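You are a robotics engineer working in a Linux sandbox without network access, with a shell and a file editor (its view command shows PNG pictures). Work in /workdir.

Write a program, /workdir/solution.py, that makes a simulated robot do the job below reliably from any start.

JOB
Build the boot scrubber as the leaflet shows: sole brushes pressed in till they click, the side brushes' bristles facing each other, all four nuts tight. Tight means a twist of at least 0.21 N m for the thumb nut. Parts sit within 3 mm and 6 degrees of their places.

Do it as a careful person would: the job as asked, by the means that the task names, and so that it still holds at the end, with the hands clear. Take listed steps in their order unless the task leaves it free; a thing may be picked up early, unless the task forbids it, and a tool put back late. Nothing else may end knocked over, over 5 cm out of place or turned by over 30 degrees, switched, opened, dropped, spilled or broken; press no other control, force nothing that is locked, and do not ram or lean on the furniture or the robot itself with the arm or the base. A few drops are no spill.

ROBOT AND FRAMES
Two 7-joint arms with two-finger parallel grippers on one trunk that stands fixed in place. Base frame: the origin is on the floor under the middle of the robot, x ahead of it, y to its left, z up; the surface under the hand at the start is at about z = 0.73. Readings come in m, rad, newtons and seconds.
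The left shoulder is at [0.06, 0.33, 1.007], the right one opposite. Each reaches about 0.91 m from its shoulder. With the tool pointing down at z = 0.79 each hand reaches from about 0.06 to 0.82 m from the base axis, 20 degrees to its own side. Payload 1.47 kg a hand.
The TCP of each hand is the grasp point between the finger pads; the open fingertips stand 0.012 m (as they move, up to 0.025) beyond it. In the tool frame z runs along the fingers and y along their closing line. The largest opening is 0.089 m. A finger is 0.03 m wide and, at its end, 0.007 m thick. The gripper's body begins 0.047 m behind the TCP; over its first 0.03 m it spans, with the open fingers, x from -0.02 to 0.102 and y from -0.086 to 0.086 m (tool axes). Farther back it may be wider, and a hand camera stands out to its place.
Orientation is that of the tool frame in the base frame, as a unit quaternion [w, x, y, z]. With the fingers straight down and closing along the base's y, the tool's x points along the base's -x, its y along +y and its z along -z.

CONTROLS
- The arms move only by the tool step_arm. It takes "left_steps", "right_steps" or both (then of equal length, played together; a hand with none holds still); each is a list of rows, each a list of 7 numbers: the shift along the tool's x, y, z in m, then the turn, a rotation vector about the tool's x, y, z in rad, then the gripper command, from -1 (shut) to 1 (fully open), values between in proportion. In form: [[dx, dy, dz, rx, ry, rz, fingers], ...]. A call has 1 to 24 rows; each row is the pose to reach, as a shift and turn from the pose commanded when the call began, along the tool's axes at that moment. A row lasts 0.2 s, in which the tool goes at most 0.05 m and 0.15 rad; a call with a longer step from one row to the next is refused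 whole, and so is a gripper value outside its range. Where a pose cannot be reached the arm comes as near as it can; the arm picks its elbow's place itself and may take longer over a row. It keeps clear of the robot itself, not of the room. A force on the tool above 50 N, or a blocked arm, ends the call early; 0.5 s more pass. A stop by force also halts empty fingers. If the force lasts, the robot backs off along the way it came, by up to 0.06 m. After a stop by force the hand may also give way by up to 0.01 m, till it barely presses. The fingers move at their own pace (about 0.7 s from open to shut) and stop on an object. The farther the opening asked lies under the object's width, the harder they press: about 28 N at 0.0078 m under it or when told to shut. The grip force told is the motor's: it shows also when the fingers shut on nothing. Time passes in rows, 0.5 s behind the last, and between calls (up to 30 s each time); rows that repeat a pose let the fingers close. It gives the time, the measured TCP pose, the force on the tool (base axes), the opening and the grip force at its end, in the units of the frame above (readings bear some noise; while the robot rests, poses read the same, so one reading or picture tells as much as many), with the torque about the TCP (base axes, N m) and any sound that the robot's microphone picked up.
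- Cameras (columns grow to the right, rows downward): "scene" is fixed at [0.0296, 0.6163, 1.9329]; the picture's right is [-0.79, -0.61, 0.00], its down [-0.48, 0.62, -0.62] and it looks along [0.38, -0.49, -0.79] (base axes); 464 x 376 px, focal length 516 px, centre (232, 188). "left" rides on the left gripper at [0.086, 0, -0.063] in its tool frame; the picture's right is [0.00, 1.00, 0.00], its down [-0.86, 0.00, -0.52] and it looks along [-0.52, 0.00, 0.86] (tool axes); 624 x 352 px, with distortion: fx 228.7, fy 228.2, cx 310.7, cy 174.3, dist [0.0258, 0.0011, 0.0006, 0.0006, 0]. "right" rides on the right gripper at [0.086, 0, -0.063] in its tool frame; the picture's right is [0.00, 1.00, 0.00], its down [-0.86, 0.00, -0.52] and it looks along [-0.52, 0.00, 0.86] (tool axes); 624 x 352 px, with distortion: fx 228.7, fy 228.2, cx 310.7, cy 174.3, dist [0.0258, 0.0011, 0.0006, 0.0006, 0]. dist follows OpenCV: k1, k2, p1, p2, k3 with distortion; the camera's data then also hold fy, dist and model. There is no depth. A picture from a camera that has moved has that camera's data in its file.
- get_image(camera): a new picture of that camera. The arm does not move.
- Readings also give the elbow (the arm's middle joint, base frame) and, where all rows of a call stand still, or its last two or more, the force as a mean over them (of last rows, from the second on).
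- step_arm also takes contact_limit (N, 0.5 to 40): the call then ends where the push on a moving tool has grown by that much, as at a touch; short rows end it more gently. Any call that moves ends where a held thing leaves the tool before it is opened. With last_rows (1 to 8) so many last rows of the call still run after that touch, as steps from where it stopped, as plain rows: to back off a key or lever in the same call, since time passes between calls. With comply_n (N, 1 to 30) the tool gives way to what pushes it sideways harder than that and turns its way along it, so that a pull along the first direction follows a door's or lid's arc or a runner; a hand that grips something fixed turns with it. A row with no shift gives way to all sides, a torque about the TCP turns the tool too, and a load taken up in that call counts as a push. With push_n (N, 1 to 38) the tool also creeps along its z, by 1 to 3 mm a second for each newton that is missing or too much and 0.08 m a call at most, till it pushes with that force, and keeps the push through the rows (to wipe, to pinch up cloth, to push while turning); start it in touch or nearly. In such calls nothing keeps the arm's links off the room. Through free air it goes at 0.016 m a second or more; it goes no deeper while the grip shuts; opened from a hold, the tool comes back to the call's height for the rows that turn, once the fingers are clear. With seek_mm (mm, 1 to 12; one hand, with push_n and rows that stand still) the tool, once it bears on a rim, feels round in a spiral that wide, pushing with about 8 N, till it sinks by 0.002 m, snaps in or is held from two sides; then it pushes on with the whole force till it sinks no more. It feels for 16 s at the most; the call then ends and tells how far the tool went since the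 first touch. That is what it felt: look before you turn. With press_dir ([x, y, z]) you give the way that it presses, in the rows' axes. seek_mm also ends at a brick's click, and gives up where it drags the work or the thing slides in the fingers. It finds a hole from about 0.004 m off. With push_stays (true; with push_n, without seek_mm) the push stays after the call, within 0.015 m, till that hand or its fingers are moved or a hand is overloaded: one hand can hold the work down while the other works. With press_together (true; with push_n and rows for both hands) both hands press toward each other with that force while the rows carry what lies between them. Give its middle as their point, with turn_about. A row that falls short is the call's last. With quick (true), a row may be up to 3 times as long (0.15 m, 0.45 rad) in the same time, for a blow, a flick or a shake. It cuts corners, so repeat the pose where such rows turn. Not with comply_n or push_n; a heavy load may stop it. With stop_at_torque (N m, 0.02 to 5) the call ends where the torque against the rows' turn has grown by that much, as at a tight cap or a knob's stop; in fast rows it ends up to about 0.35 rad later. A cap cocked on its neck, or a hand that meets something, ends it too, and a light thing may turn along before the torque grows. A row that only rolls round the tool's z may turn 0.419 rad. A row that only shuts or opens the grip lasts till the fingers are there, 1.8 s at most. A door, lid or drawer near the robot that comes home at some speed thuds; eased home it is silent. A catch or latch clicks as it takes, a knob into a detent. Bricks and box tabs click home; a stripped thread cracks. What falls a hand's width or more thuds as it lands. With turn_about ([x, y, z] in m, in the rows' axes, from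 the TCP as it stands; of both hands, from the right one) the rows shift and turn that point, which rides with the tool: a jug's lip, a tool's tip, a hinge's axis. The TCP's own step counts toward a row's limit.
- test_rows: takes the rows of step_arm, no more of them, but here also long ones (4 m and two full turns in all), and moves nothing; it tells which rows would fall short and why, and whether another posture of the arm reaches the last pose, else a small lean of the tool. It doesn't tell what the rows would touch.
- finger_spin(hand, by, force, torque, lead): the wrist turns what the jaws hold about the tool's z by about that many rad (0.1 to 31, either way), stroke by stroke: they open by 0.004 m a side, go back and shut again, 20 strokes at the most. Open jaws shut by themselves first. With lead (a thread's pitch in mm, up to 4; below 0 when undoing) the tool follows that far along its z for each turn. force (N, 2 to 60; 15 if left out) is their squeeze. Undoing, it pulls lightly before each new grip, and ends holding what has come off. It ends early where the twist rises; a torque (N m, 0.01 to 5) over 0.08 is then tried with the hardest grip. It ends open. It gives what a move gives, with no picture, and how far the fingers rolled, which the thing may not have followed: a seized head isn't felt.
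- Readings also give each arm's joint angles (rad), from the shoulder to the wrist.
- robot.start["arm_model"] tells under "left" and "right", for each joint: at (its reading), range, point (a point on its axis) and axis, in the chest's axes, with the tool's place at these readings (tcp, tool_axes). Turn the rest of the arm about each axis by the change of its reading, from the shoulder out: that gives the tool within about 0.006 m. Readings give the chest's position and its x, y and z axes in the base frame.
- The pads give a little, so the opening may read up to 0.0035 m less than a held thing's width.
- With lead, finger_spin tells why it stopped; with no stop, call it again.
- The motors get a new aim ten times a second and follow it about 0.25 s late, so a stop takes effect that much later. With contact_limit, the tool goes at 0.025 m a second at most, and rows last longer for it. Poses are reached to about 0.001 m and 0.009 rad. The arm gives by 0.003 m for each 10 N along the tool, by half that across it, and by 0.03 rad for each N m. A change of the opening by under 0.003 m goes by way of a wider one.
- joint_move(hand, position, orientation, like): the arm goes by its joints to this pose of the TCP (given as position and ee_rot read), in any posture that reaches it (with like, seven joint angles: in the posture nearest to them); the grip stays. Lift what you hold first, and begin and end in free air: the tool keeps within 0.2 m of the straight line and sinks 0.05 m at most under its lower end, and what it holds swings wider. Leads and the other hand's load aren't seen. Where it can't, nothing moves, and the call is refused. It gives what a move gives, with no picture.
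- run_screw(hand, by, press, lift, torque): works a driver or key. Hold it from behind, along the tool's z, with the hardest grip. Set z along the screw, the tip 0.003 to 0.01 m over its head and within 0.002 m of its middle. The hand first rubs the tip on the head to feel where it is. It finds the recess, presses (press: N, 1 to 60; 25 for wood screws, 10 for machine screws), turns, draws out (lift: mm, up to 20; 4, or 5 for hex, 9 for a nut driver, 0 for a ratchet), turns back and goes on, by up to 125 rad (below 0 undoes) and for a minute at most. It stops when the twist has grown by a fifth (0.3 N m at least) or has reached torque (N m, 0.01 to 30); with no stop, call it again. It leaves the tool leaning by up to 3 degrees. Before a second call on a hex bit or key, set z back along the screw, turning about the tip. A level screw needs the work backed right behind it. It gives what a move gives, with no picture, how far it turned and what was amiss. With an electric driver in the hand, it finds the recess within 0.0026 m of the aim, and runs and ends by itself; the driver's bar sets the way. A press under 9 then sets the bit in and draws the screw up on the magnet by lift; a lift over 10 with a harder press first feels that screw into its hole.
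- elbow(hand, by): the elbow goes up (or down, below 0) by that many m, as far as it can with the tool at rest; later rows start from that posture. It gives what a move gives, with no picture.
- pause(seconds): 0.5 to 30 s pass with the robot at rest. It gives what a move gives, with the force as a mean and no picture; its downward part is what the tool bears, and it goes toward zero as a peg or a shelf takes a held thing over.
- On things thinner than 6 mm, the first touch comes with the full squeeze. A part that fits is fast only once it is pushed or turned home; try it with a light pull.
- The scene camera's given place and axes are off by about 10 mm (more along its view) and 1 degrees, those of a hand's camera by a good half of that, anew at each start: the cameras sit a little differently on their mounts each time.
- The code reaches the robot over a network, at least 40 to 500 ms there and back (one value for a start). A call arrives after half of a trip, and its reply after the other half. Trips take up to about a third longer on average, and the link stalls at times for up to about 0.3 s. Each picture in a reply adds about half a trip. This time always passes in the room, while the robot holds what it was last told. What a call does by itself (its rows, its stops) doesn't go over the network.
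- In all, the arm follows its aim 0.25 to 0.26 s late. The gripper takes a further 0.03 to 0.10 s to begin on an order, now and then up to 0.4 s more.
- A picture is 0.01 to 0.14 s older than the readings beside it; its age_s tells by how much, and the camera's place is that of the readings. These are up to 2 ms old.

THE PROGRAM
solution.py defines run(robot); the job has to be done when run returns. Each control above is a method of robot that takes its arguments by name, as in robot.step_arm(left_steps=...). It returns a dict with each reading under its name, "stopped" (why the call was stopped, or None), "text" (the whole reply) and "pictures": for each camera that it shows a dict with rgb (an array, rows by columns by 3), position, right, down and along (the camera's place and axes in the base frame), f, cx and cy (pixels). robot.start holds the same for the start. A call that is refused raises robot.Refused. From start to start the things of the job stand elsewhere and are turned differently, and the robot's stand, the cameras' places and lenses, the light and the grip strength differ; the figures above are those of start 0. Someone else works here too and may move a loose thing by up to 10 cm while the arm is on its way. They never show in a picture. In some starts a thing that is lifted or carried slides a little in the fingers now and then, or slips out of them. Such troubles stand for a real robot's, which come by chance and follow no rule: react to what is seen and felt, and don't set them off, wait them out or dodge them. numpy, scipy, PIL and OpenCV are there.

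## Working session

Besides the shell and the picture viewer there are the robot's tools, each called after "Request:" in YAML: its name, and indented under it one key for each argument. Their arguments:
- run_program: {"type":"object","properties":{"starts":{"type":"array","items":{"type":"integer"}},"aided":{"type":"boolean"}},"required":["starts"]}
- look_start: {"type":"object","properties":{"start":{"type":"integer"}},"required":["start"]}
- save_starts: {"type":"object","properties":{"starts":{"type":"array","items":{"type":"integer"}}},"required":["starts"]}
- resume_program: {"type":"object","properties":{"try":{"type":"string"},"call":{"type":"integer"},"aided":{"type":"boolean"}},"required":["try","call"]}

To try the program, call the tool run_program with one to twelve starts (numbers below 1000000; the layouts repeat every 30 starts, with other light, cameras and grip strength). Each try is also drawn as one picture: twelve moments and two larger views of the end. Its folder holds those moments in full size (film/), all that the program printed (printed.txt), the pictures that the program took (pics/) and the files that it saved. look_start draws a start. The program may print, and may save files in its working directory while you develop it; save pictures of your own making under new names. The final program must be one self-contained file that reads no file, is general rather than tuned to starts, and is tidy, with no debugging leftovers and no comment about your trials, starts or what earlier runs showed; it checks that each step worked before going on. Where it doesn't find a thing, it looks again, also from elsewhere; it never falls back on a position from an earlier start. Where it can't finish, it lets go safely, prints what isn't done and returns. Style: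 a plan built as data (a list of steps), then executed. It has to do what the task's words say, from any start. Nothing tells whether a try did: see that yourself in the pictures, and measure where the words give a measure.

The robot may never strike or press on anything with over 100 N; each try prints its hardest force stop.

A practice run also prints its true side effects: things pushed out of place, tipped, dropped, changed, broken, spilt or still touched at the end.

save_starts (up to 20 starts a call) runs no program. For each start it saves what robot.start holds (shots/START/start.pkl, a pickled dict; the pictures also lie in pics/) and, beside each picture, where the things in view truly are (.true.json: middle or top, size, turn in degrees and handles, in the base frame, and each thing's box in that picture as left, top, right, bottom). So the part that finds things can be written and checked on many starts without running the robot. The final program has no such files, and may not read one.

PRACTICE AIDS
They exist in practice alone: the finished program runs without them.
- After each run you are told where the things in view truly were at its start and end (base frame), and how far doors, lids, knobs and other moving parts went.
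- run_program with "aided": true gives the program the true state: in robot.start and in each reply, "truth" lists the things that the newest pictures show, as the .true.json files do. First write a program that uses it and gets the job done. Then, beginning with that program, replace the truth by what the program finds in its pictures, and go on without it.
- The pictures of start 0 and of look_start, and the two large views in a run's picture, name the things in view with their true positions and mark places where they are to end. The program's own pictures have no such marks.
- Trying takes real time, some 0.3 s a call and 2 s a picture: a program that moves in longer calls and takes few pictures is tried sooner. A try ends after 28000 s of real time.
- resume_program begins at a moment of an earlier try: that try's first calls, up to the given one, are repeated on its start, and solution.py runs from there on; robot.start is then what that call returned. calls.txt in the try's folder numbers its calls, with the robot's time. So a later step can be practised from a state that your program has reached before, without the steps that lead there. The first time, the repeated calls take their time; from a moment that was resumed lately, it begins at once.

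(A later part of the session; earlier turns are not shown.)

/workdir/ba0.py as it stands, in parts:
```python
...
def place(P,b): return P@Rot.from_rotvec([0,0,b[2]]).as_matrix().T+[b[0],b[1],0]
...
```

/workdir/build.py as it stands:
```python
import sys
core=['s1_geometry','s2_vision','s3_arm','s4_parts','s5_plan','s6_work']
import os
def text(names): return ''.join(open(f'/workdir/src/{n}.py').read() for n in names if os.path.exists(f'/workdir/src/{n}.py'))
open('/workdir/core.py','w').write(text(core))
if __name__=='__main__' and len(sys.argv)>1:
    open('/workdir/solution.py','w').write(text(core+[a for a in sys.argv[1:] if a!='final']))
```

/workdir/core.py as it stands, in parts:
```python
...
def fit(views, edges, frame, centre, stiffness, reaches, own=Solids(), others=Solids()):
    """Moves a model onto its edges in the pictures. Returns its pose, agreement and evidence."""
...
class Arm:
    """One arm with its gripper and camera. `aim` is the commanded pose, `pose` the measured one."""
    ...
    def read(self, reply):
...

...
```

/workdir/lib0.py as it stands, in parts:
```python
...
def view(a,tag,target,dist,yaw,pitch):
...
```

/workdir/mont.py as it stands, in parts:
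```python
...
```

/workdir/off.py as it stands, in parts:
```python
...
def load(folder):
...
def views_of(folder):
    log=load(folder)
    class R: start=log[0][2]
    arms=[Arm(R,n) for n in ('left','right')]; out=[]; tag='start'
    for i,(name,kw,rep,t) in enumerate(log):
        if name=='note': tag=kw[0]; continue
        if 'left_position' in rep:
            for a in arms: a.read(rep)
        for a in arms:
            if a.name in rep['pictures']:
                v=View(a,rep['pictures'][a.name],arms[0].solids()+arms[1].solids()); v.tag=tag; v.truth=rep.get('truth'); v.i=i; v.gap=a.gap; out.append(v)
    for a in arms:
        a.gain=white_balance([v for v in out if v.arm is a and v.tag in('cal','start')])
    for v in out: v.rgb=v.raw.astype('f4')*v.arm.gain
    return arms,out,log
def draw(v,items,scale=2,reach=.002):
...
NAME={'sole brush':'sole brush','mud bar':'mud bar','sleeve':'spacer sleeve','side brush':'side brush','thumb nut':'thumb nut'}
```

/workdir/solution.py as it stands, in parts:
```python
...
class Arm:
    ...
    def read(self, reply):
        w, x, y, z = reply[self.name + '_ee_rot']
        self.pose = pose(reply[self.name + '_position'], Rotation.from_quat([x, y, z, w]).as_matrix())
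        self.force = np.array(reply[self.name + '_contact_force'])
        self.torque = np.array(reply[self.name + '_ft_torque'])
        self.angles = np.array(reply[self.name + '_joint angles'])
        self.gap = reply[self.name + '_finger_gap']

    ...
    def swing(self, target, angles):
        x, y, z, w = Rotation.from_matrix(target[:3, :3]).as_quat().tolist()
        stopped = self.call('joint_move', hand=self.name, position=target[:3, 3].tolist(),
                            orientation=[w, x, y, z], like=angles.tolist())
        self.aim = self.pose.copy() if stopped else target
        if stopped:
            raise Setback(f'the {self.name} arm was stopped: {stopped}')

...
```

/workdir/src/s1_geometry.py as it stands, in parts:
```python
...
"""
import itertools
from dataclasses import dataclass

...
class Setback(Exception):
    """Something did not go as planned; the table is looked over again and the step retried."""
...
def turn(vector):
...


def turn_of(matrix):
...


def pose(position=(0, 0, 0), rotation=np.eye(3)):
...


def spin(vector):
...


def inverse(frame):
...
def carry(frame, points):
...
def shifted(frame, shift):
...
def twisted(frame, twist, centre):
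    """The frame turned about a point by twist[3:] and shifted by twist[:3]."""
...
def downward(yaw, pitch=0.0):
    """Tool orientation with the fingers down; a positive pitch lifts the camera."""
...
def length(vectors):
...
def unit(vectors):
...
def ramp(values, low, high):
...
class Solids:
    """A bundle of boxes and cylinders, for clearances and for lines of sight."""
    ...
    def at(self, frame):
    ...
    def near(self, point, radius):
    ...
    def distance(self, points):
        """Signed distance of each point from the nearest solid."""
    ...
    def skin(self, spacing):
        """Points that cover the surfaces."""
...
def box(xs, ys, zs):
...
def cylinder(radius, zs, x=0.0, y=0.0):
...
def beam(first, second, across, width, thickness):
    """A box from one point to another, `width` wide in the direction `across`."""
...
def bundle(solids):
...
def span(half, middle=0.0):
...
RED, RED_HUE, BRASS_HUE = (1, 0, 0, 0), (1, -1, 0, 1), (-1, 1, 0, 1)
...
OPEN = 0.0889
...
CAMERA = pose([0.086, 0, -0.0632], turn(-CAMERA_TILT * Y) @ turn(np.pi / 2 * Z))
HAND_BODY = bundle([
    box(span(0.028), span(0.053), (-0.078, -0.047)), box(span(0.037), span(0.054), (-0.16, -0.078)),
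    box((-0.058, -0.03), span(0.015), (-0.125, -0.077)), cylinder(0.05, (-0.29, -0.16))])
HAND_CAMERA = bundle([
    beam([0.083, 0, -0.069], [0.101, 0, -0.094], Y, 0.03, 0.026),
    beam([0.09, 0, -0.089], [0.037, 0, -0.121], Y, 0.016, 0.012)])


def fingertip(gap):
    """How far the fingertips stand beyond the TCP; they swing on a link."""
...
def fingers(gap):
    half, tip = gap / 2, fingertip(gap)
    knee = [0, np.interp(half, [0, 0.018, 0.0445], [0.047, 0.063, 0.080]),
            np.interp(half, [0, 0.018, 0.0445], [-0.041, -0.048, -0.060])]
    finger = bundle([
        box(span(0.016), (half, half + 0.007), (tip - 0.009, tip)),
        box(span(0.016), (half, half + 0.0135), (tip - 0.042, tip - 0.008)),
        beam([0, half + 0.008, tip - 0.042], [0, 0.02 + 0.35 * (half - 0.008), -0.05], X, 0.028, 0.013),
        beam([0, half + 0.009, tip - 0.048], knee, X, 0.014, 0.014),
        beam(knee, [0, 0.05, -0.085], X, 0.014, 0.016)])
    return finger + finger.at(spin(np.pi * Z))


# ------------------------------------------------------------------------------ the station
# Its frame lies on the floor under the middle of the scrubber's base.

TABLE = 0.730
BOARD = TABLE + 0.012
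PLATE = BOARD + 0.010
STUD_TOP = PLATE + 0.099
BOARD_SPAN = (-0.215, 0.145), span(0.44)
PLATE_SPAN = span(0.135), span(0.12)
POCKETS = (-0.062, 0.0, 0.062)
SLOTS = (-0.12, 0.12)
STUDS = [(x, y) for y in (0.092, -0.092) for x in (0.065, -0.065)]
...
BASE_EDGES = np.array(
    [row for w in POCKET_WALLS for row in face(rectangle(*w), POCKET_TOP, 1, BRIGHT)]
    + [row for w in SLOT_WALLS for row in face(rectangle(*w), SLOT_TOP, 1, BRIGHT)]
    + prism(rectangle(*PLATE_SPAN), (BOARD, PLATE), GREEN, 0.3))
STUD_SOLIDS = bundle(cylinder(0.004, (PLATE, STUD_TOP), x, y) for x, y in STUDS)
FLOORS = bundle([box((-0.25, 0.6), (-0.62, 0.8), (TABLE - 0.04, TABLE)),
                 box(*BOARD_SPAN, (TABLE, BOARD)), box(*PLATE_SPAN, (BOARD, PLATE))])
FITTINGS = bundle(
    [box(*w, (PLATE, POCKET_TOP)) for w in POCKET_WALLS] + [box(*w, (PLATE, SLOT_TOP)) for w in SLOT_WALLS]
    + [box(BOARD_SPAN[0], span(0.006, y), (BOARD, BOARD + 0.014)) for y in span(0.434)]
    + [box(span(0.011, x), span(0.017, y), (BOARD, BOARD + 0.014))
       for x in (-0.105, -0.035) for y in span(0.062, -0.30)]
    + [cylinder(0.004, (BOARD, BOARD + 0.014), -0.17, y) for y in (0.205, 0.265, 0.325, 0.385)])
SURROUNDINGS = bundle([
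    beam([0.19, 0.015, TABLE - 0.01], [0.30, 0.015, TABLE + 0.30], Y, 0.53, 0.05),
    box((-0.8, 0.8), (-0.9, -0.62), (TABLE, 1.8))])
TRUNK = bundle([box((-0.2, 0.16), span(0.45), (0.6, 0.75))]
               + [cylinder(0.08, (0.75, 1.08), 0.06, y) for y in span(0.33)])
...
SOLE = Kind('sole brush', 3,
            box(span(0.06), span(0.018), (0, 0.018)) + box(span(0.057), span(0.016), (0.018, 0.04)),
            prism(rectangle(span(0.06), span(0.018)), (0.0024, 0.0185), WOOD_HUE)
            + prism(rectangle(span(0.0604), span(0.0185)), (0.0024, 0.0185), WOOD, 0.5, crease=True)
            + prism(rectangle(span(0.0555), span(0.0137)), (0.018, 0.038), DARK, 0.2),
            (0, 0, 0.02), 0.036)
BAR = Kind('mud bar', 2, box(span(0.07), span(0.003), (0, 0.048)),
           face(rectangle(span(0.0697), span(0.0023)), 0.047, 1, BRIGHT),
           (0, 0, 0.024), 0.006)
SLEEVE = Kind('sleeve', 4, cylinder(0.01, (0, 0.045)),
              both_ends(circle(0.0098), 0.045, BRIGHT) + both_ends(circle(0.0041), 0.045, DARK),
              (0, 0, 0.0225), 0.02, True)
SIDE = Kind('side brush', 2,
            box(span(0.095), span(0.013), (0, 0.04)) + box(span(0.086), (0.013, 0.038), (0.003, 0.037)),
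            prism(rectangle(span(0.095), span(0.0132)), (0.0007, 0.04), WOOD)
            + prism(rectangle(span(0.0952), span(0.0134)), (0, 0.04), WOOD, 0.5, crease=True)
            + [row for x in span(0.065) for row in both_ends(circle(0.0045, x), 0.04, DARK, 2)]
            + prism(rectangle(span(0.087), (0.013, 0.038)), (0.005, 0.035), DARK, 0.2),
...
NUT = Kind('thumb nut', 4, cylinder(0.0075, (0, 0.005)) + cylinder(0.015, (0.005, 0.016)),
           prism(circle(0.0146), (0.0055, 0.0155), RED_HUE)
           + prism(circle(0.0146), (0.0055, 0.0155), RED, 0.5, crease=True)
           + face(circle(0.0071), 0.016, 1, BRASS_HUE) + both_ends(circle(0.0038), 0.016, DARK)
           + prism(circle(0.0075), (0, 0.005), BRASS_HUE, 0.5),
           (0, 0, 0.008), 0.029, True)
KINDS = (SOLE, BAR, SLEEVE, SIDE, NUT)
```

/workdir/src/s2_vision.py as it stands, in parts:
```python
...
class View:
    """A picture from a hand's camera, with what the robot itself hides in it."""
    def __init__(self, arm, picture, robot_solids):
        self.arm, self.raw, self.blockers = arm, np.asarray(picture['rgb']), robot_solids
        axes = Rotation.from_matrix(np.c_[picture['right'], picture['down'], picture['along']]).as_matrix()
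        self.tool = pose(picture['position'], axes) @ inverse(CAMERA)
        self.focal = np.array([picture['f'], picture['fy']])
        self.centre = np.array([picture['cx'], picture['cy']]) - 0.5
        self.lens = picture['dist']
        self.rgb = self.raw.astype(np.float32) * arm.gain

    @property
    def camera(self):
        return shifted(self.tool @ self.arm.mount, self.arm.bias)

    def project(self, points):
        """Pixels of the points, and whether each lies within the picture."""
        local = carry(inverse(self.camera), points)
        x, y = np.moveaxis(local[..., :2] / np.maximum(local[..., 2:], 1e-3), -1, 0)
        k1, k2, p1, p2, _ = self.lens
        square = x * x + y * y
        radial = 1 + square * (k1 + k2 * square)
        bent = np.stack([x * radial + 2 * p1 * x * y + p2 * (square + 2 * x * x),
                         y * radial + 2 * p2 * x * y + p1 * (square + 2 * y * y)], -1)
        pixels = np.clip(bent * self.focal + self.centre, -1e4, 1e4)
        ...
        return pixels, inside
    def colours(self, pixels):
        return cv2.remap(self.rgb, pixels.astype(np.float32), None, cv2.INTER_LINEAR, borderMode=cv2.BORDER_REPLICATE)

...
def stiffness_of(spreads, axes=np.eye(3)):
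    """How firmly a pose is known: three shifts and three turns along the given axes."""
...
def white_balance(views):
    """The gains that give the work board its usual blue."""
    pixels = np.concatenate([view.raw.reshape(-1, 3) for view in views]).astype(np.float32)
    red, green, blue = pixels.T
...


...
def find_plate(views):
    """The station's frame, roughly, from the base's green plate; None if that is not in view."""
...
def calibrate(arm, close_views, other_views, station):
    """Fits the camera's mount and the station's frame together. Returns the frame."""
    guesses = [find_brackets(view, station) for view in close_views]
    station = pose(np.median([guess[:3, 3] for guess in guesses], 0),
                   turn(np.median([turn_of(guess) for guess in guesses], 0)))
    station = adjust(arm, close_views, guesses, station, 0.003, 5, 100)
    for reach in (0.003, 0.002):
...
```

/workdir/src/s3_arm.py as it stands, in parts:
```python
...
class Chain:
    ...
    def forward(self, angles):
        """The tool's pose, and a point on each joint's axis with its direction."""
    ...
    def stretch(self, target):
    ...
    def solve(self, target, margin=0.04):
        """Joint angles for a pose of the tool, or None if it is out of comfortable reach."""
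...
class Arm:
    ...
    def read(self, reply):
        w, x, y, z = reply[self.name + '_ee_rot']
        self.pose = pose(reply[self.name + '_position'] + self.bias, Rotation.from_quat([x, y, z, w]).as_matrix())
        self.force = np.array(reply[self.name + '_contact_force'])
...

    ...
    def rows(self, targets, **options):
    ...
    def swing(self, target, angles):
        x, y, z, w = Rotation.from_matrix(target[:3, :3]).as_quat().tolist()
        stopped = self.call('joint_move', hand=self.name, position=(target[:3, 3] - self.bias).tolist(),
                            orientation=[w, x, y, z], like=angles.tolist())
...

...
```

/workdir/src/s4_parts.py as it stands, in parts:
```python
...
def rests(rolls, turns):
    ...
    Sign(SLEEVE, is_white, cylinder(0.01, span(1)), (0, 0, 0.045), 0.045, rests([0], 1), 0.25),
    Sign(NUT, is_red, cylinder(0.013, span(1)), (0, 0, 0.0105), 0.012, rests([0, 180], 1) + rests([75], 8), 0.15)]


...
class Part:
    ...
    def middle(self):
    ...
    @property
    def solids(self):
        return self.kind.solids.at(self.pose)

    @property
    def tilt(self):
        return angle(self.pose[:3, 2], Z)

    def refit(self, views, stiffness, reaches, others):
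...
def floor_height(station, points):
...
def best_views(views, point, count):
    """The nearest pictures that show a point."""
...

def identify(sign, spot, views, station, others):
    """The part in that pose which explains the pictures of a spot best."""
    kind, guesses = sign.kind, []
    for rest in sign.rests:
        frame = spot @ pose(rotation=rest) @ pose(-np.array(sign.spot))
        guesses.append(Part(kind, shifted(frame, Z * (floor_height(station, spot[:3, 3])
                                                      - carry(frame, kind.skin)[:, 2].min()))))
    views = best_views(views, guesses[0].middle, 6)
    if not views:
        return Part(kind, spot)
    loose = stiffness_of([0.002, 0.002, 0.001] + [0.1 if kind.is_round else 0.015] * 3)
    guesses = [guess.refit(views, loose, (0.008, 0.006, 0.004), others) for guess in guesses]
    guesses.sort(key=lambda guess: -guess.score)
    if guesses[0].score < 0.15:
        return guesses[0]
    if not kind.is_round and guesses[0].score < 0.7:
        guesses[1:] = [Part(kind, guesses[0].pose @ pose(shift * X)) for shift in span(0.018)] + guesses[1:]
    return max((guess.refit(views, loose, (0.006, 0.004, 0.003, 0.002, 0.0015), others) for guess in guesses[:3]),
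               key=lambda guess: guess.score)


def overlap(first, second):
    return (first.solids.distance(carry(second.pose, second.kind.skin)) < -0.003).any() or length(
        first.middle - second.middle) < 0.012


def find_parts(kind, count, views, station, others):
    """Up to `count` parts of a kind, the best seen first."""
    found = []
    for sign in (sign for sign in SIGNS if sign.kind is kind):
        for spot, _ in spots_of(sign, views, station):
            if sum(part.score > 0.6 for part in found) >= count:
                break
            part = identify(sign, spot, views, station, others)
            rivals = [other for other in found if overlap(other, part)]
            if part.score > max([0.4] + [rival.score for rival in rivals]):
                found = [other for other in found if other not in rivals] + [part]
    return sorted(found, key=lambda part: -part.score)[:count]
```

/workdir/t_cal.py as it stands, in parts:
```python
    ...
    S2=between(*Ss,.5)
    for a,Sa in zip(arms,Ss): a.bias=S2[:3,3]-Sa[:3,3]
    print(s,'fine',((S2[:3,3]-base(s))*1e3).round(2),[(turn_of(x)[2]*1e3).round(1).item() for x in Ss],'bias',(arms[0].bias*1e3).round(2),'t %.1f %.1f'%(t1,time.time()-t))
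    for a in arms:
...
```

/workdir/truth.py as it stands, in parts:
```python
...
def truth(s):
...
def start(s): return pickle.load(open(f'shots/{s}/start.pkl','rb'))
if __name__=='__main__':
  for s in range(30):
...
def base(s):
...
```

```bash
cd /workdir; cat > /tmp/a.py <<'E'
import sys; sys.path.insert(0,'/workdir')
from off import *
log=load('runs/008_start3')
class R: start=log[0][2]
arms=[Arm(R,n) for n in ('left','right')]
for name,kw,rep,t in log[:24]:
    if 'left_position' in rep:
        for a in arms: a.read(rep)
    for a in arms:
        if a.name in rep.get('pictures',{}):
            v=View(a,rep['pictures'][a.name],Solids()); d=inverse(a.pose)@v.tool; print(name,a.name,d[:3,3]*1e3,turn_of(d)*1e3,rep['pictures'][a.name]['age_s'])
print([ (n,list(r.get('pictures',{}))) for n,k,r,t in log[:8]]); print(log[2][2]['text'])
E
python /tmp/a.py
```

```text
start left [0.5884 1.2263 0.3202] [ 0.457   1.3977 -0.6422] 0.107
start right [-0.517  -0.2124  0.0128] [ 0.6764  1.3121 -0.3532] 0.084
get_image left [0.5042 1.3203 0.4763] [-1.3814  2.4783  0.5982] 0.102
get_image left [-0.9436 -0.2073  0.1225] [-1.592   0.7194 -0.5387] 0.102
get_image left [ 0.4796 -0.9554 -0.1395] [-1.219  -1.1676  2.4937] 0.107
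get_image left [1.7086 0.0575 0.0614] [0.4796 0.034  2.5105] 0.093
get_image left [ 0.9216 -0.2853  0.318 ] [2.6033 0.5881 0.3843] 0.101
get_image left [1.5872 0.2792 0.419 ] [1.6592 0.894  1.3479] 0.084
get_image left [-0.8502  0.4109 -0.1816] [-0.7188  1.7526 -1.5577] 0.094
[('start', ['scene', 'right', 'left']), ('joint_move', []), ('joint_move', []), ('joint_move', []), ('note', []), ('get_image', ['left']), ('joint_move', []), ('note', [])]
clock: 5.0
left_position: [0.2998, 0.3998, 1.0202]
left_ee_rot: [-0.001, 0.707, -0.707, -0.001]
left_contact_force: [0.2, 0.5, -0.3]
left_ft_torque: [-0.02, 0.02, 0.0]
left_finger_gap: 0.0888
left_grip_force: 0.0
left_joint angles: [-0.293, -0.813, 0.009, 2.548, 0.003, 1.405, -1.859]
left_elbow: [-0.1104, 0.2776, 1.2475]
right_position: [0.2999, -0.4, 1.0199]
right_ee_rot: [-0.001, 0.709, 0.705, 0.0]
right_contact_force: [0.5, -0.4, 0.2]
right_ft_torque: [0.0, -0.01, 0.01]
right_finger_gap: 0.0887
right_grip_force: 0.0
right_joint angles: [-0.295, -0.81, 0.007, 2.546, 0.007, 1.407, -1.857]
right_elbow: [-0.1069, -0.278, 1.2459]
chest position: [0.0002, 0.0, 1.0069]
chest axes: [[1.0, 0.0, 0.0], [0.0, 1.0, 0.0], [0.0, 0.0, 1.0]]
```

```bash
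cd /workdir; cat > /tmp/a.py <<'E'
import sys; sys.path.insert(0,'/workdir')
from off import *
from truth import base
for s in (3,2,9,7):
    arms,vs,log=views_of(f'runs/008_start{s}')
    for v in vs:
        rep=[r for n,k,r,t in log[:v.i+1] if 'left_position' in r][-1]; v.arm.read(rep); v.read=v.arm.pose.copy()
    for a in arms: print(s,a.name,[((v.tool-v.read)[:3,3]*1e3).round(1).tolist() for v in vs if v.arm is a])
    for v in vs: v.tool=v.read
    S=find_plate([v for v in vs if v.tag=='start'])
    Ss=[calibrate(a,[v for v in vs if v.tag=='cal' and v.arm is a],[v for v in vs if v.tag in('survey','start') and v.arm is a],S) for a in arms]
    for a,Sa in zip(arms,Ss):
        E=[]
        for v in vs:
            if v.arm is a and v.tag in('cal','survey','start'):
                F,sc,n=fit([v],BASE_EDGES,Sa,np.array([0,0,PLATE]),stiffness_of([.01,.01,1e-6,1e-6,1e-6,.05]),(.002,.001),others=STUD_SOLIDS.at(Sa))
                if n>100: E.append(((F[:2,3]-Sa[:2,3])*1e3).round(1).tolist())
        print('   station err',((Sa[:3,3]-base(s))*1e3).round(2),E)
E
python /tmp/a.py
```

```text
3 left [[-0.6, 1.2, -0.3], [-0.6, 1.3, -0.5], [0.0, 1.0, -0.1], [0.1, 1.1, 0.1], [-0.7, 1.5, -0.1], [-0.3, 1.0, -0.0], [0.3, 1.6, 0.1], [-0.4, 0.9, -0.1], [0.1, 0.6, 0.1], [-0.4, 0.6, 0.0], [0.3, 0.9, 0.2]]
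3 right [[0.5, -0.2, -0.0], [0.7, -1.1, 0.1], [0.6, 0.1, -0.1], [0.8, 0.1, 0.5], [0.5, -0.4, 0.0], [0.6, -0.6, -0.3], [0.9, -0.3, 0.3], [0.8, 0.1, 0.3], [0.7, 0.2, 0.1], [0.7, 0.1, 0.1], [0.1, -0.0, 0.3]]
   station err [-0.01  0.15  0.  ] [[0.3, -0.1], [0.1, -0.3], [-0.2, -0.0], [0.0, 0.4], [0.1, 0.1], [0.2, 0.3], [0.5, -0.8], [0.1, -0.1]]
   station err [-0.12  0.48 -0.  ] [[0.0, -0.0], [-0.1, -0.2], [-0.1, 0.0], [-0.0, -0.2], [0.0, 0.1], [-0.0, 0.7], [-1.1, 0.6], [0.3, 0.0]]
2 left [[0.2, 1.3, 0.2], [1.0, 1.2, 0.9], [1.0, 0.7, 0.1], [0.7, 0.8, -0.0], [0.6, 1.4, 0.3], [0.6, 1.0, 0.1], [0.4, 1.3, 0.2], [0.6, 0.4, -0.1], [0.7, 0.6, 0.4], [0.8, 0.7, -0.3], [0.9, 0.3, 0.0]]
2 right [[0.3, -0.7, 0.1], [0.3, -0.7, 0.5], [0.3, -0.4, 0.1], [0.7, -0.7, 0.3], [0.5, -0.7, 0.2], [0.4, -1.0, -0.0], [0.7, -0.6, -0.0], [0.4, -0.3, 0.1], [0.8, -0.7, 0.4], [0.6, -0.8, 0.1], [0.5, -0.9, 0.2]]
   station err [-0.14  0.21 -0.  ] [[-0.1, -0.0], [-0.5, -0.1], [-0.1, 0.3], [0.0, 0.2], [0.3, -0.3], [0.1, -0.7], [-0.8, -0.6], [0.1, 0.1]]
   station err [0.16 0.24 0.  ] [[-0.0, 0.4], [-0.2, -0.3], [-0.0, -0.3], [-0.0, -0.2], [0.1, 0.1], [-0.0, 0.8], [0.6, 0.3], [0.0, 0.4]]
9 left [[1.0, -0.0, 0.4], [1.7, 0.1, -0.0], [1.1, -0.5, 0.0], [1.3, -0.2, 0.1], [1.2, 0.2, 0.1], [1.0, 0.3, -0.7], [1.2, 0.2, 0.1], [0.7, -0.4, -0.8], [2.0, -0.5, 0.3], [1.3, -0.2, 0.2], [1.5, -0.6, -0.5]]
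9 right [[-0.5, -0.7, 0.2], [-0.2, -0.8, 0.3], [0.1, -0.3, -0.3], [-0.6, -0.6, -0.3], [-0.5, -0.9, 0.1], [-0.4, -0.8, 0.4], [-0.5, -0.6, -0.2], [-0.2, -0.6, 0.2], [-0.4, -0.5, 0.2], [-0.2, 0.3, 0.2], [0.1, -0.4, 0.5]]
   station err [-0.16  0.16 -0.  ] [[-0.2, -0.2], [-0.4, 0.0], [0.1, 0.5], [0.1, 0.1], [0.1, -0.2], [0.1, -2.1], [-0.0, -0.1]]
   station err [-0.01  0.2  -0.  ] [[0.6, 0.0], [-0.1, 0.1], [-0.2, -0.0], [0.2, -0.3], [0.1, 0.2], [-0.6, 0.8], [-0.0, -0.3], [0.3, -0.2]]
7 left [[-0.8, 0.9, -0.0], [-0.4, 1.2, 0.7], [-0.2, 0.6, 0.3], [-0.2, 0.8, 0.3], [-0.5, 0.8, 0.7], [-0.5, 0.5, -0.2], [-0.0, 1.1, 0.5], [-0.7, 0.6, 0.5], [0.5, 1.0, 0.8], [0.1, 0.3, 0.1], [-0.4, 0.7, -0.2]]
7 right [[0.5, 0.2, 0.1], [1.0, 0.1, 0.2], [0.5, -0.1, -0.0], [0.8, 0.2, -0.2], [0.8, -0.4, 0.0], [0.7, -0.2, -0.1], [0.8, -0.1, 0.2], [0.6, 0.4, -0.0], [0.5, 0.5, 0.3], [0.2, 0.6, 0.4], [0.8, -0.0, 0.4]]
   station err [-0.22  0.12  0.  ] [[0.7, -0.7], [0.0, -0.2], [-0.1, 0.1], [0.0, 0.2], [0.0, 0.1], [0.1, -0.4], [0.4, 0.0], [-0.2, -0.4]]
   station err [-0.1   0.29 -0.  ] [[-0.1, 0.3], [-0.4, -0.9], [0.1, -0.2], [0.1, 0.1], [0.0, 0.4], [-0.1, 0.5], [0.0, -0.0]]
```

```bash
cd /workdir; python - <<'E'
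s=open('src/s3_arm.py').read()
s=s.replace("self.pose = pose(reply[self.name + '_position'] + self.bias, Rotation","self.pose = pose(reply[self.name + '_position'], Rotation")
s=s.replace("position=(target[:3, 3] - self.bias).tolist(),","position=target[:3, 3].tolist(),")
s=s.replace('''    def solids(self):
        """The hand and the arm's links, where they stand now."""
        _, joints, _ = self.chain.forward(self.angles)
        links = [beam(a, b, unit(np.cross(b - a, Z + 0.01)), 0.11, 0.11) for a, b in (joints[[0, 3]], joints[[3, 5]])]
        return (fingers(self.gap) + HAND_BODY + HAND_CAMERA).at(self.pose) + bundle(links)
''','''    def exact(self, target):
        """The aim that brings the tool to a nearby pose, given how it lags behind its present aim."""
        lag = np.r_[self.aim[:3, 3] - self.pose[:3, 3], turn_of(self.aim[:3, :3] @ self.pose[:3, :3].T)]
        return twisted(target, np.clip(lag, -0.003, 0.003), target[:3, 3])

    def press(self, force, seek=None):
        """Pushes straight down; with `seek` it first feels round for a hole that many mm away."""
        self.rows([self.aim] * 3, push_n=force, press_dir=(-self.aim[2, :3]).tolist(),
                  **({'seek_mm': seek} if seek else {}))
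        self.aim = self.pose.copy()

    def solids(self):
        """The hand and the arm's links, where they stand now."""
        _, joints, _ = self.chain.forward(self.angles)
        links = [beam(a, b, unit(np.cross(b - a, Z + 0.01)), 0.11, 0.11) for a, b in (joints[[0, 3]], joints[[3, 5]])]
        return (fingers(self.gap) + HAND).at(self.pose) + bundle(links)

    def load(self):
        return self.held.solids.at(self.pose) if self.held else Solids()

    def outline(self):
        """Points on the hand and on what it holds, in the tool's frame."""
        points = [HAND_SKIN, finger_skin(self.gap)[::3]]
        return np.concatenate(points + ([carry(self.held.pose, self.held.kind.skin[::2])] if self.held else []))
''')
open('src/s3_arm.py','w').write(s)
s=open('src/s2_vision.py').read()
s=s.replace("        self.tool = pose(picture['position'], axes) @ inverse(CAMERA)\n","        self.stated = pose(picture['position'], axes) @ inverse(CAMERA)\n        self.offset = arm.pose[:3, 3] - self.stated[:3, 3]\n")
s=s.replace('''    @property
    def camera(self):
        return shifted(self.tool @ self.arm.mount, self.arm.bias)
''','''    @property
    def tool(self):
        return shifted(self.stated, self.arm.bias)

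    @property
    def camera(self):
        return self.tool @ self.arm.mount
''')
s=s.replace("        self.rgb = self.raw.astype(np.float32) * arm.gain\n","")
s=s.replace("        return cv2.remap(self.rgb, pixels.astype(np.float32), None, cv2.INTER_LINEAR, borderMode=cv2.BORDER_REPLICATE)","        return cv2.remap(self.raw, pixels.astype(np.float32), None, cv2.INTER_LINEAR,\n                         borderMode=cv2.BORDER_REPLICATE) * self.arm.gain")
s=s.replace("np.asarray(picture['rgb']), robot_solids","np.asarray(picture['rgb'], np.float32), robot_solids")
s=s.replace("    pixels = np.concatenate([view.raw.reshape(-1, 3) for view in views]).astype(np.float32)","    pixels = np.concatenate([view.raw.reshape(-1, 3) for view in views])")
s=s.replace('''    """Fits the camera's mount and the station's frame together. Returns the frame."""
''','''    """Fits the camera's mount and the station's frame together. Returns the frame."""
    arm.gain = white_balance(close_views)
    arm.mount, arm.bias = CAMERA.copy(), np.mean([view.offset for view in close_views + other_views], 0)
''')
open('src/s2_vision.py','w').write(s)
s=open('src/s1_geometry.py').read()
s=s.replace('''HAND_BODY = bundle([
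    box(span(0.028), span(0.053), (-0.078, -0.047)), box(span(0.037), span(0.054), (-0.16, -0.078)),
    box((-0.058, -0.03), span(0.015), (-0.125, -0.077)), cylinder(0.05, (-0.29, -0.16))])
HAND_CAMERA = bundle([
''','''HAND = bundle([
    box(span(0.028), span(0.053), (-0.078, -0.047)), box(span(0.037), span(0.054), (-0.16, -0.078)),
    box((-0.058, -0.03), span(0.015), (-0.125, -0.077)), cylinder(0.05, (-0.29, -0.16)),
''')
s=s.replace("Y, 0.016, 0.012)])\n","Y, 0.016, 0.012)])\nHAND_SKIN = HAND.skin(0.014)\n")
s=s.replace('''    return finger + finger.at(spin(np.pi * Z))
''','''    return finger + finger.at(spin(np.pi * Z))


@functools.cache
def finger_skin_of(millimetres):
    return fingers(millimetres / 1000).skin(0.0065)


def finger_skin(gap):
    return finger_skin_of(round(1000 * gap))
''')
s=s.replace("import itertools\n","import functools\nimport itertools\n")
s=s.replace("(0.0055, 0.0155), RED_HUE","(0.0062, 0.0148), RED_HUE").replace("(0.0055, 0.0155), RED,","(0.0062, 0.0148), RED,")
open('src/s1_geometry.py','w').write(s)

s=open('src/s4_parts.py').read()
i=s.index('def identify('); j=s.index('def overlap(')
s=s[:i]+'''def identify(sign, spot, views, station, others):
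    """The part in that pose which explains the pictures of a spot best."""
    kind, floor = sign.kind, floor_height(station, spot[:3, 3])
    views = best_views(views, spot[:3, 3] + (floor + sign.height) * Z, 6)
    if not views:
        return Part(kind, spot)
    loose = stiffness_of([0.002, 0.002, 0.001] + [0.1 if kind.is_round else 0.015] * 3)
    guesses = []
    for rest in sign.rests:
        frame = spot @ pose(rotation=rest) @ pose(-np.array(sign.spot))
        guess = Part(kind, shifted(frame, (floor - carry(frame, kind.skin)[:, 2].min()) * Z))
        guesses.append(guess.refit(views, loose, (0.008, 0.005, 0.003), others))
        if guesses[-1].score > 0.75:
            break
    guesses.sort(key=lambda guess: -guess.score)
    if guesses[0].score < 0.15:
        return guesses[0]
    if not kind.is_round and guesses[0].score < 0.7:
        guesses[1:1] = [Part(kind, guesses[0].pose @ pose(shift * X)) for shift in span(0.018)]
    best = max((guess.refit(views, loose, (0.005, 0.003, 0.003, 0.002, 0.0015), others) for guess in guesses[:3]),
               key=lambda guess: guess.score)
    return settled(best, views, station, others)


def settled(part, views, station, others):
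    """The part stood level on its floor, unless the pictures show that it leans."""
    kind, (along, _, up) = part.kind, part.pose[:3, :3].T
    if kind.is_round:
        across = unit(np.cross(Z, up)) if abs(up[2]) < 0.995 else station[:3, 1]
        across = unit(across - up * (across @ up))
        part = Part(kind, pose(part.pose[:3, 3], np.c_[np.cross(across, up), across, up]), part.score)
        along = part.pose[:3, 0]
    floor = floor_height(station, carry(part.pose, kind.skin)).max()
    if part.tilt > (0.16 if kind.is_round else 0.06) or part.middle[2] - kind.middle[2] > floor + 0.004:
        return part
    level = pose(part.middle, turn(np.arctan2(along[1], along[0]) * Z)) @ pose(-kind.middle)
    level[2, 3] = floor if abs(level[2, 3] - floor) < 0.004 else level[2, 3]
    level = Part(kind, level).refit(views, ON_FLOOR, (0.003, 0.002, 0.0015), others)
    return level if level.score > part.score - 0.1 else part


'''+s[j:]
s=s.replace("rests([0, 180], 1) + rests([75], 8), 0.15)]\n","rests([0, 180], 1) + rests([25], 6) + rests([65, 90], 10), 0.15)]\nON_FLOOR = stiffness_of([0.01, 0.01, 1e-6, 1e-6, 1e-6, 0.1])\n")
open('src/s4_parts.py','w').write(s)
E
cat > src/s5_plan.py <<'E'


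# --------------------------------------------------------------------------------- the plan

@dataclass(eq=False)
class Step:
    text: str
    kind: Kind
    seat: np.ndarray    # the part's final pose in the station's frame
    rise: float         # how far above that it meets the walls or the studs
    proud: float = 0.0  # how far above it the part is let go, to be screwed down


def seat_at(x, y, height, yaw=0.0):
    return pose([x, y, PLATE + height], turn(yaw * Z))


def corner(x, y):
    return ('far ' if x > 0 else 'near ') + ('left' if y > 0 else 'right')


PLAN = (
    [Step(f'sole brush in the {name} pocket', SOLE, seat_at(POCKETS[index], 0, 0, np.pi / 2), 0.008)
     for name, index in (('far', 2), ('near', 0), ('middle', 1))]
    + [Step(f'mud bar in the {name} slot', BAR, seat_at(x, 0, 0, np.pi / 2), 0.020)
       for name, x in zip(('near', 'far'), SLOTS)]
    + [Step(f'sleeve on the {corner(x, y)} stud', SLEEVE, seat_at(x, y, 0), 0.099) for x, y in STUDS]
    + [Step(f'{name} side brush on its studs', SIDE, seat_at(0, y, 0.045, yaw), 0.054)
       for name, y, yaw in (('left', 0.092, np.pi), ('right', -0.092, 0.0))]
    + [Step(f'thumb nut tight on the {corner(x, y)} stud', NUT, seat_at(x, y, 0.085), 0.014, 0.008) for x, y in STUDS])


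# ----------------------------------------------------------------------------------- grasps

@dataclass(eq=False)
class Grasp:
    tool: np.ndarray  # in the part's frame
    cost: float
    is_straight: bool


def grasps_of(kind, height, depths, offsets, pitches, yaws=(0.0,)):
    """Ways to pinch a part at some height, the fingertips reaching `depth` past that point."""
    grasps = []
    for depth, offset, pitch, yaw in itertools.product(depths, offsets, pitches, yaws):
        along, aside = (0, offset) if kind.is_round else (offset, 0)
        tool = (pose([along, kind.middle[1], height], downward(yaw, pitch))
                @ pose([aside, 0, depth - fingertip(kind.width)]))
        cost = 100 * (depths[0] - depth) + (60 if kind.is_round else 20) * abs(offset) + 2 * abs(pitch)
        if kind.solids.distance(carry(tool, HAND_SKIN)).min() > 0.004:
            grasps.append(Grasp(tool, cost + 0.1 * (pitch < 0), pitch == 0 and aside == 0))
    return sorted(grasps, key=lambda grasp: grasp.cost)


def either_way(*values):
    return [0.0] + [sign * value for value in values for sign in (1, -1)]


GRASPS = {
    SOLE: grasps_of(SOLE, 0.012, (0.008, 0.003), either_way(0.006, 0.012, 0.025), either_way(0.15, 0.3)),
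    BAR: grasps_of(BAR, 0.036, (0.010,), either_way(0.02), either_way(0.2, 0.4)),
    SLEEVE: grasps_of(SLEEVE, 0.039, (0.007,), either_way(0.008), either_way(0.25, 0.5, 0.8, 1.0)),
    SIDE: grasps_of(SIDE, 0.028, (0.010, 0.004), either_way(0.02, 0.04), either_way(0.2), (0.0, np.pi)),
    NUT: grasps_of(NUT, 0.0105, (0.0065, 0.004), either_way(0.008), either_way(0.3, 0.6, 0.8, 1.0))}
LOOK_BACK = 0.07


def alike(kind, frame):
    """The poses in which the part fills the same place."""
    count = 12 if kind.is_round else 1 if kind is SIDE else 2
    return [frame @ spin(2 * np.pi * k / count * Z) for k in range(count)]


def clearance(solids, points):
    return solids.distance(points).min()


@dataclass(eq=False)
class Move:
    """An arm takes a part with a grasp and brings it to a goal, given in the station's frame."""
    arm: Arm
    part: Part
    grasp: Grasp
    opening: float
    goal: np.ndarray
    is_final: bool
    cost: float


class Planner:
    """Chooses the part, the arm and the grasp for a step, by way of a free spot if need be."""

    def __init__(self, arms, station, fixed, loose):
        self.arms, self.station, self.fixed, self.loose = arms, station, fixed, loose
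        self.floors = FLOORS.at(station)
        self.known = {}

    def obstacles(self, without=None):
        return self.fixed + bundle(part.solids for part in self.loose if part is not without)

    def stance(self, arm, tool, kind, obstacles, away, rooms):
        """The cost of gripping at a pose and the room to leave beside each finger, or None.

        The hand must also be able to draw back by the shift `away`.
        """
        stretches = [arm.chain.stretch(frame) for frame in (tool, shifted(tool, away))]
        if min(stretches) < 0.14 or max(stretches) > 0.64:
            return None
        obstacles, shut = obstacles.near(tool[:3, 3], 0.32), carry(tool, finger_skin(kind.width))
        body = carry(tool, HAND_SKIN)
        if clearance(self.floors, np.r_[shut, body]) < 0.0012:
            return None
        close = obstacles.near(tool[:3, 3], 0.13)
        free = min(clearance(obstacles, body) - 0.002, clearance(close, shut))
        if free < 0.0015:
            return None
        best = None
        for room in rooms:
            opened = carry(tool, finger_skin(min(kind.width + 2 * room, OPEN)))
            left = min(free, clearance(close, opened), clearance(self.floors, opened) + 0.006)
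            if len(rooms) > 1:
                left = min(left, room)
            if best and left <= best[0]:
                continue
            best = left, room
            if left >= 0.008:
                break
        if best[0] < 0.0015 or any(arm.chain.solve(frame, 0.12) is None for frame in (tool, shifted(tool, away))):
            return None
        strain = ramp(max(stretches), 0.58, 0.64) + ramp(min(stretches), 0.22, 0.14)
        return 2 * ramp(best[0], 0.008, 0.0015) ** 2 + 0.5 * strain, best[1]

    def best_stance(self, arm, grasp, kind, frames, obstacles, away, rooms):
        """The cheapest stance among like poses of a part: its cost, its room and that pose."""
        def outlook(frame):
            tool = frame @ grasp.tool
            return 0.15 * (1 + tool[:2, 0] @ unit(self.station[:2, 3] - tool[:2, 3] + 1e-6))

        best = None
        for frame in sorted(frames, key=outlook):
            if best and outlook(frame) >= best[0]:
                break
            tool = frame @ grasp.tool
            stance = self.stance(arm, tool, kind, obstacles, -LOOK_BACK * tool[:3, 2] if away is None else away, rooms)
            if stance and (not best or stance[0] + outlook(frame) < best[0]):
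                best = stance[0] + outlook(frame), stance[1], frame
        return best

    def taking(self, arm, grasp, part, lifted):
        key = arm, grasp, part
        if key not in self.known:
            self.known[key] = self.best_stance(arm, grasp, part.kind, alike(part.kind, part.pose), self.obstacles(lifted),
                                               None, (0.012, 0.008, 0.0055, 0.004, 0.003))
        return self.known[key]

    def leaving(self, arm, grasp, place, rise, lifted):
        key = arm, grasp, place, rise
        if key not in self.known:
            self.known[key] = self.best_stance(arm, grasp, place.kind, alike(place.kind, place.pose),
                                               self.obstacles(lifted), (rise + 0.014) * Z, (0.003,))
        return self.known[key]

    def move(self, part, place, rise, is_final, lifted, limit=np.inf):
        """The cheapest way to bring a part to a place in one go, or None."""
        best = None
        for grasp, arm in itertools.product(GRASPS[part.kind], self.arms):
            if grasp.cost + 0.2 >= limit:
                break
            if is_final and part.kind is NUT and not grasp.is_straight:
                continue
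            if max(length(thing.middle[:2] - arm.chain.shoulder[:2]) for thing in (part, place)) > 0.85:
                continue
            end = self.leaving(arm, grasp, place, rise, lifted)
            start = end and grasp.cost + end[0] < limit and self.taking(arm, grasp, part, lifted)
            if start and grasp.cost + start[0] + end[0] < limit:
                limit = grasp.cost + start[0] + end[0]
                best = Move(arm, Part(part.kind, start[2]), grasp, part.kind.width + 2 * start[1],
                            inverse(self.station) @ end[2], is_final, limit)
        return best

    def free_spots(self, kind, lifted=None):
        """Places on the board for a part, those that both arms reach well coming first."""
        obstacles, spots = self.obstacles(lifted), []
        yaws = (0.0,) if kind.is_round else np.pi / 2 * np.arange(1, 5 if kind is SIDE else 3)
        for x, y, yaw in itertools.product((-0.176, -0.13, -0.07, 0.0, 0.07), np.arange(-0.39, 0.4, 0.03), yaws):
            frame = self.station @ pose([x, y, BOARD], turn(yaw * Z)) @ pose(-kind.middle * [1, 1, 0])
            points = carry(frame, kind.skin[::3])
            rim = points + 0.008 * unit((points - carry(frame, kind.middle)) * [1, 1, 0])
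            if (floor_height(self.station, rim) == BOARD).all():
                room = clearance(obstacles.near(frame[:3, 3], 0.16), points)
                if room > 0.012:
                    reach = max(length(frame[:2, 3] - arm.chain.shoulder[:2]) for arm in self.arms)
                    spots.append((reach + 0.2 * ramp(room, 0.035, 0.012), Part(kind, frame)))
        return [spot for _, spot in sorted(spots, key=lambda entry: entry[0])]

    def choose(self, step):
        parts = [part for part in self.loose if part.kind is step.kind]
        seat = Part(step.kind, shifted(self.station @ step.seat, step.proud * Z))
        best = source = None
        for part in parts:
            move = self.move(part, seat, step.rise - step.proud, True, part, best.cost if best else np.inf)
            if move:
                best, source = move, part
        limit = best.cost - 1.5 if best else np.inf
        for spot in self.free_spots(step.kind)[:30] if limit > 1.5 else []:
            onward = self.move(spot, seat, step.rise - step.proud, True, None, limit)
            for part in parts if onward else []:
                move = self.move(part, spot, 0.0, False, part, limit - onward.cost)
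                if move:
                    best, source, limit = move, part, move.cost + onward.cost - 0.5
        if best is None:
            raise Setback(f'no {step.kind.name} was found that a hand can take')
        return best, source
E
python - <<'E'
s=open('/workdir/off.py').read()
s=s.replace("    for v in out: v.rgb=v.raw.astype('f4')*v.arm.gain\n","    View.rgb=property(lambda v:v.raw*v.arm.gain)\n")
open('/workdir/off.py','w').write(s)
s=open('/workdir/t_cal.py').read()
s=s.replace("    for a,Sa in zip(arms,Ss): a.bias=S2[:3,3]-Sa[:3,3]\n","").replace("(arms[0].bias*1e3).round(2)","((Ss[0]-Ss[1])[:3,3]*1e3).round(2)")
open('/workdir/t_cal.py','w').write(s)
E
cat > t_plan.py <<'E'
from off import *
from truth import truth,base,start
import sys
def parts_of(s):
    out=[]
    for k in KINDS:
        for t in truth(s):
            if t['name']==NAME[k.name]:
                R=turn(Z*np.radians(t['yaw']-(90 if k is SIDE or (k is BAR and t['size'][1]>.1) else 0)))
                if k.is_round: R=np.eye(3)
                if t['tilt'] and k is NUT: R=turn(-np.radians(t['tilt'])*Y)
                out.append(Part(k,pose(t['centre'],R)@pose(-k.middle)))
    return out
if __name__=='__main__':
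  for s in map(int,sys.argv[1:]):
    class R: start=start(s)
    arms=[Arm(R,n) for n in ('left','right')]; S=pose(base(s)); loose=parts_of(s); fitted=Solids(); out=[]; t=time.time()
    for step in PLAN:
        for _ in range(3):
            P=Planner(arms,S,(FITTINGS+STUD_SOLIDS+SURROUNDINGS+fitted).at(S)+TRUNK,loose)
            try: m,src=P.choose(step)
            except Setback as e: out.append('FAIL('+step.text+')'); break
            loose.remove(src); out.append('%s%s%.1f'%(step.kind.name[:2] if _==0 else '>',m.arm.name[0].upper(),m.cost))
            if m.is_final: fitted=fitted+step.kind.solids.at(step.seat); break
            loose.append(Part(step.kind,S@m.goal))
    print(s,len(parts_of(s)),base(s)[:2],' '.join(out).replace(' >','>'),'%.0fs'%(time.time()-t),flush=True)
E
python t_plan.py 0 1 2 > /tmp/o1 & python t_plan.py 3 4 5 > /tmp/o2; wait; cat /tmp/o1 /tmp/o2
```

```text
0 15 [ 0.565 -0.005] soL0.6 soL0.6 soL0.1 muR0.2 muR0.6 slL1.1 slL1.1 slR1.1 slR1.1 siR0.2 siR0.5 thL0.0 thR0.1 thR0.0 thR0.0 12s
1 15 [0.515 0.045] soL0.6 soL0.6 soL0.1 muR0.2 muR0.4 slL1.1 slR1.1 slR1.1 slL1.1 siR0.2 siR1.0 thL0.0 thR0.2 thR0.1 thL1.0>L0.0 22s
2 15 [ 0.465 -0.155] soL0.6 soL0.7 soL2.0 muR0.2 muR0.2 slR1.1 slR1.1 slR1.1 slR1.1 siR0.2 siR0.2 thR0.1 thR0.3 thR0.0 thR1.2 21s
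3 15 [0.565 0.045] soL0.6 soL0.6 soL0.1 muR0.2 muR1.0 slL1.1 slL1.1 slR1.1 slL1.1 siR0.5 siR0.4 thL0.0 thR0.1 thR0.0 thL0.4 13s
4 15 [ 0.465 -0.055] soL0.6 soL0.6 soL0.1 muR0.2 muR0.2 slL1.1 slL1.1 slR1.1 slR1.1 siR0.2 siR0.2 thL0.0 thL0.0 thR0.4 FAIL(thumb nut tight on the near right stud) 102s
5 15 [ 0.465 -0.105] soL0.6 soL0.6 soL0.5 muR0.2 muR0.2 slL1.1 slR1.1 slR1.2 slL1.1 siR0.2 FAIL(right side brush on its studs) thL0.1 thL0.0 thR0.3 thL0.3 79s
```

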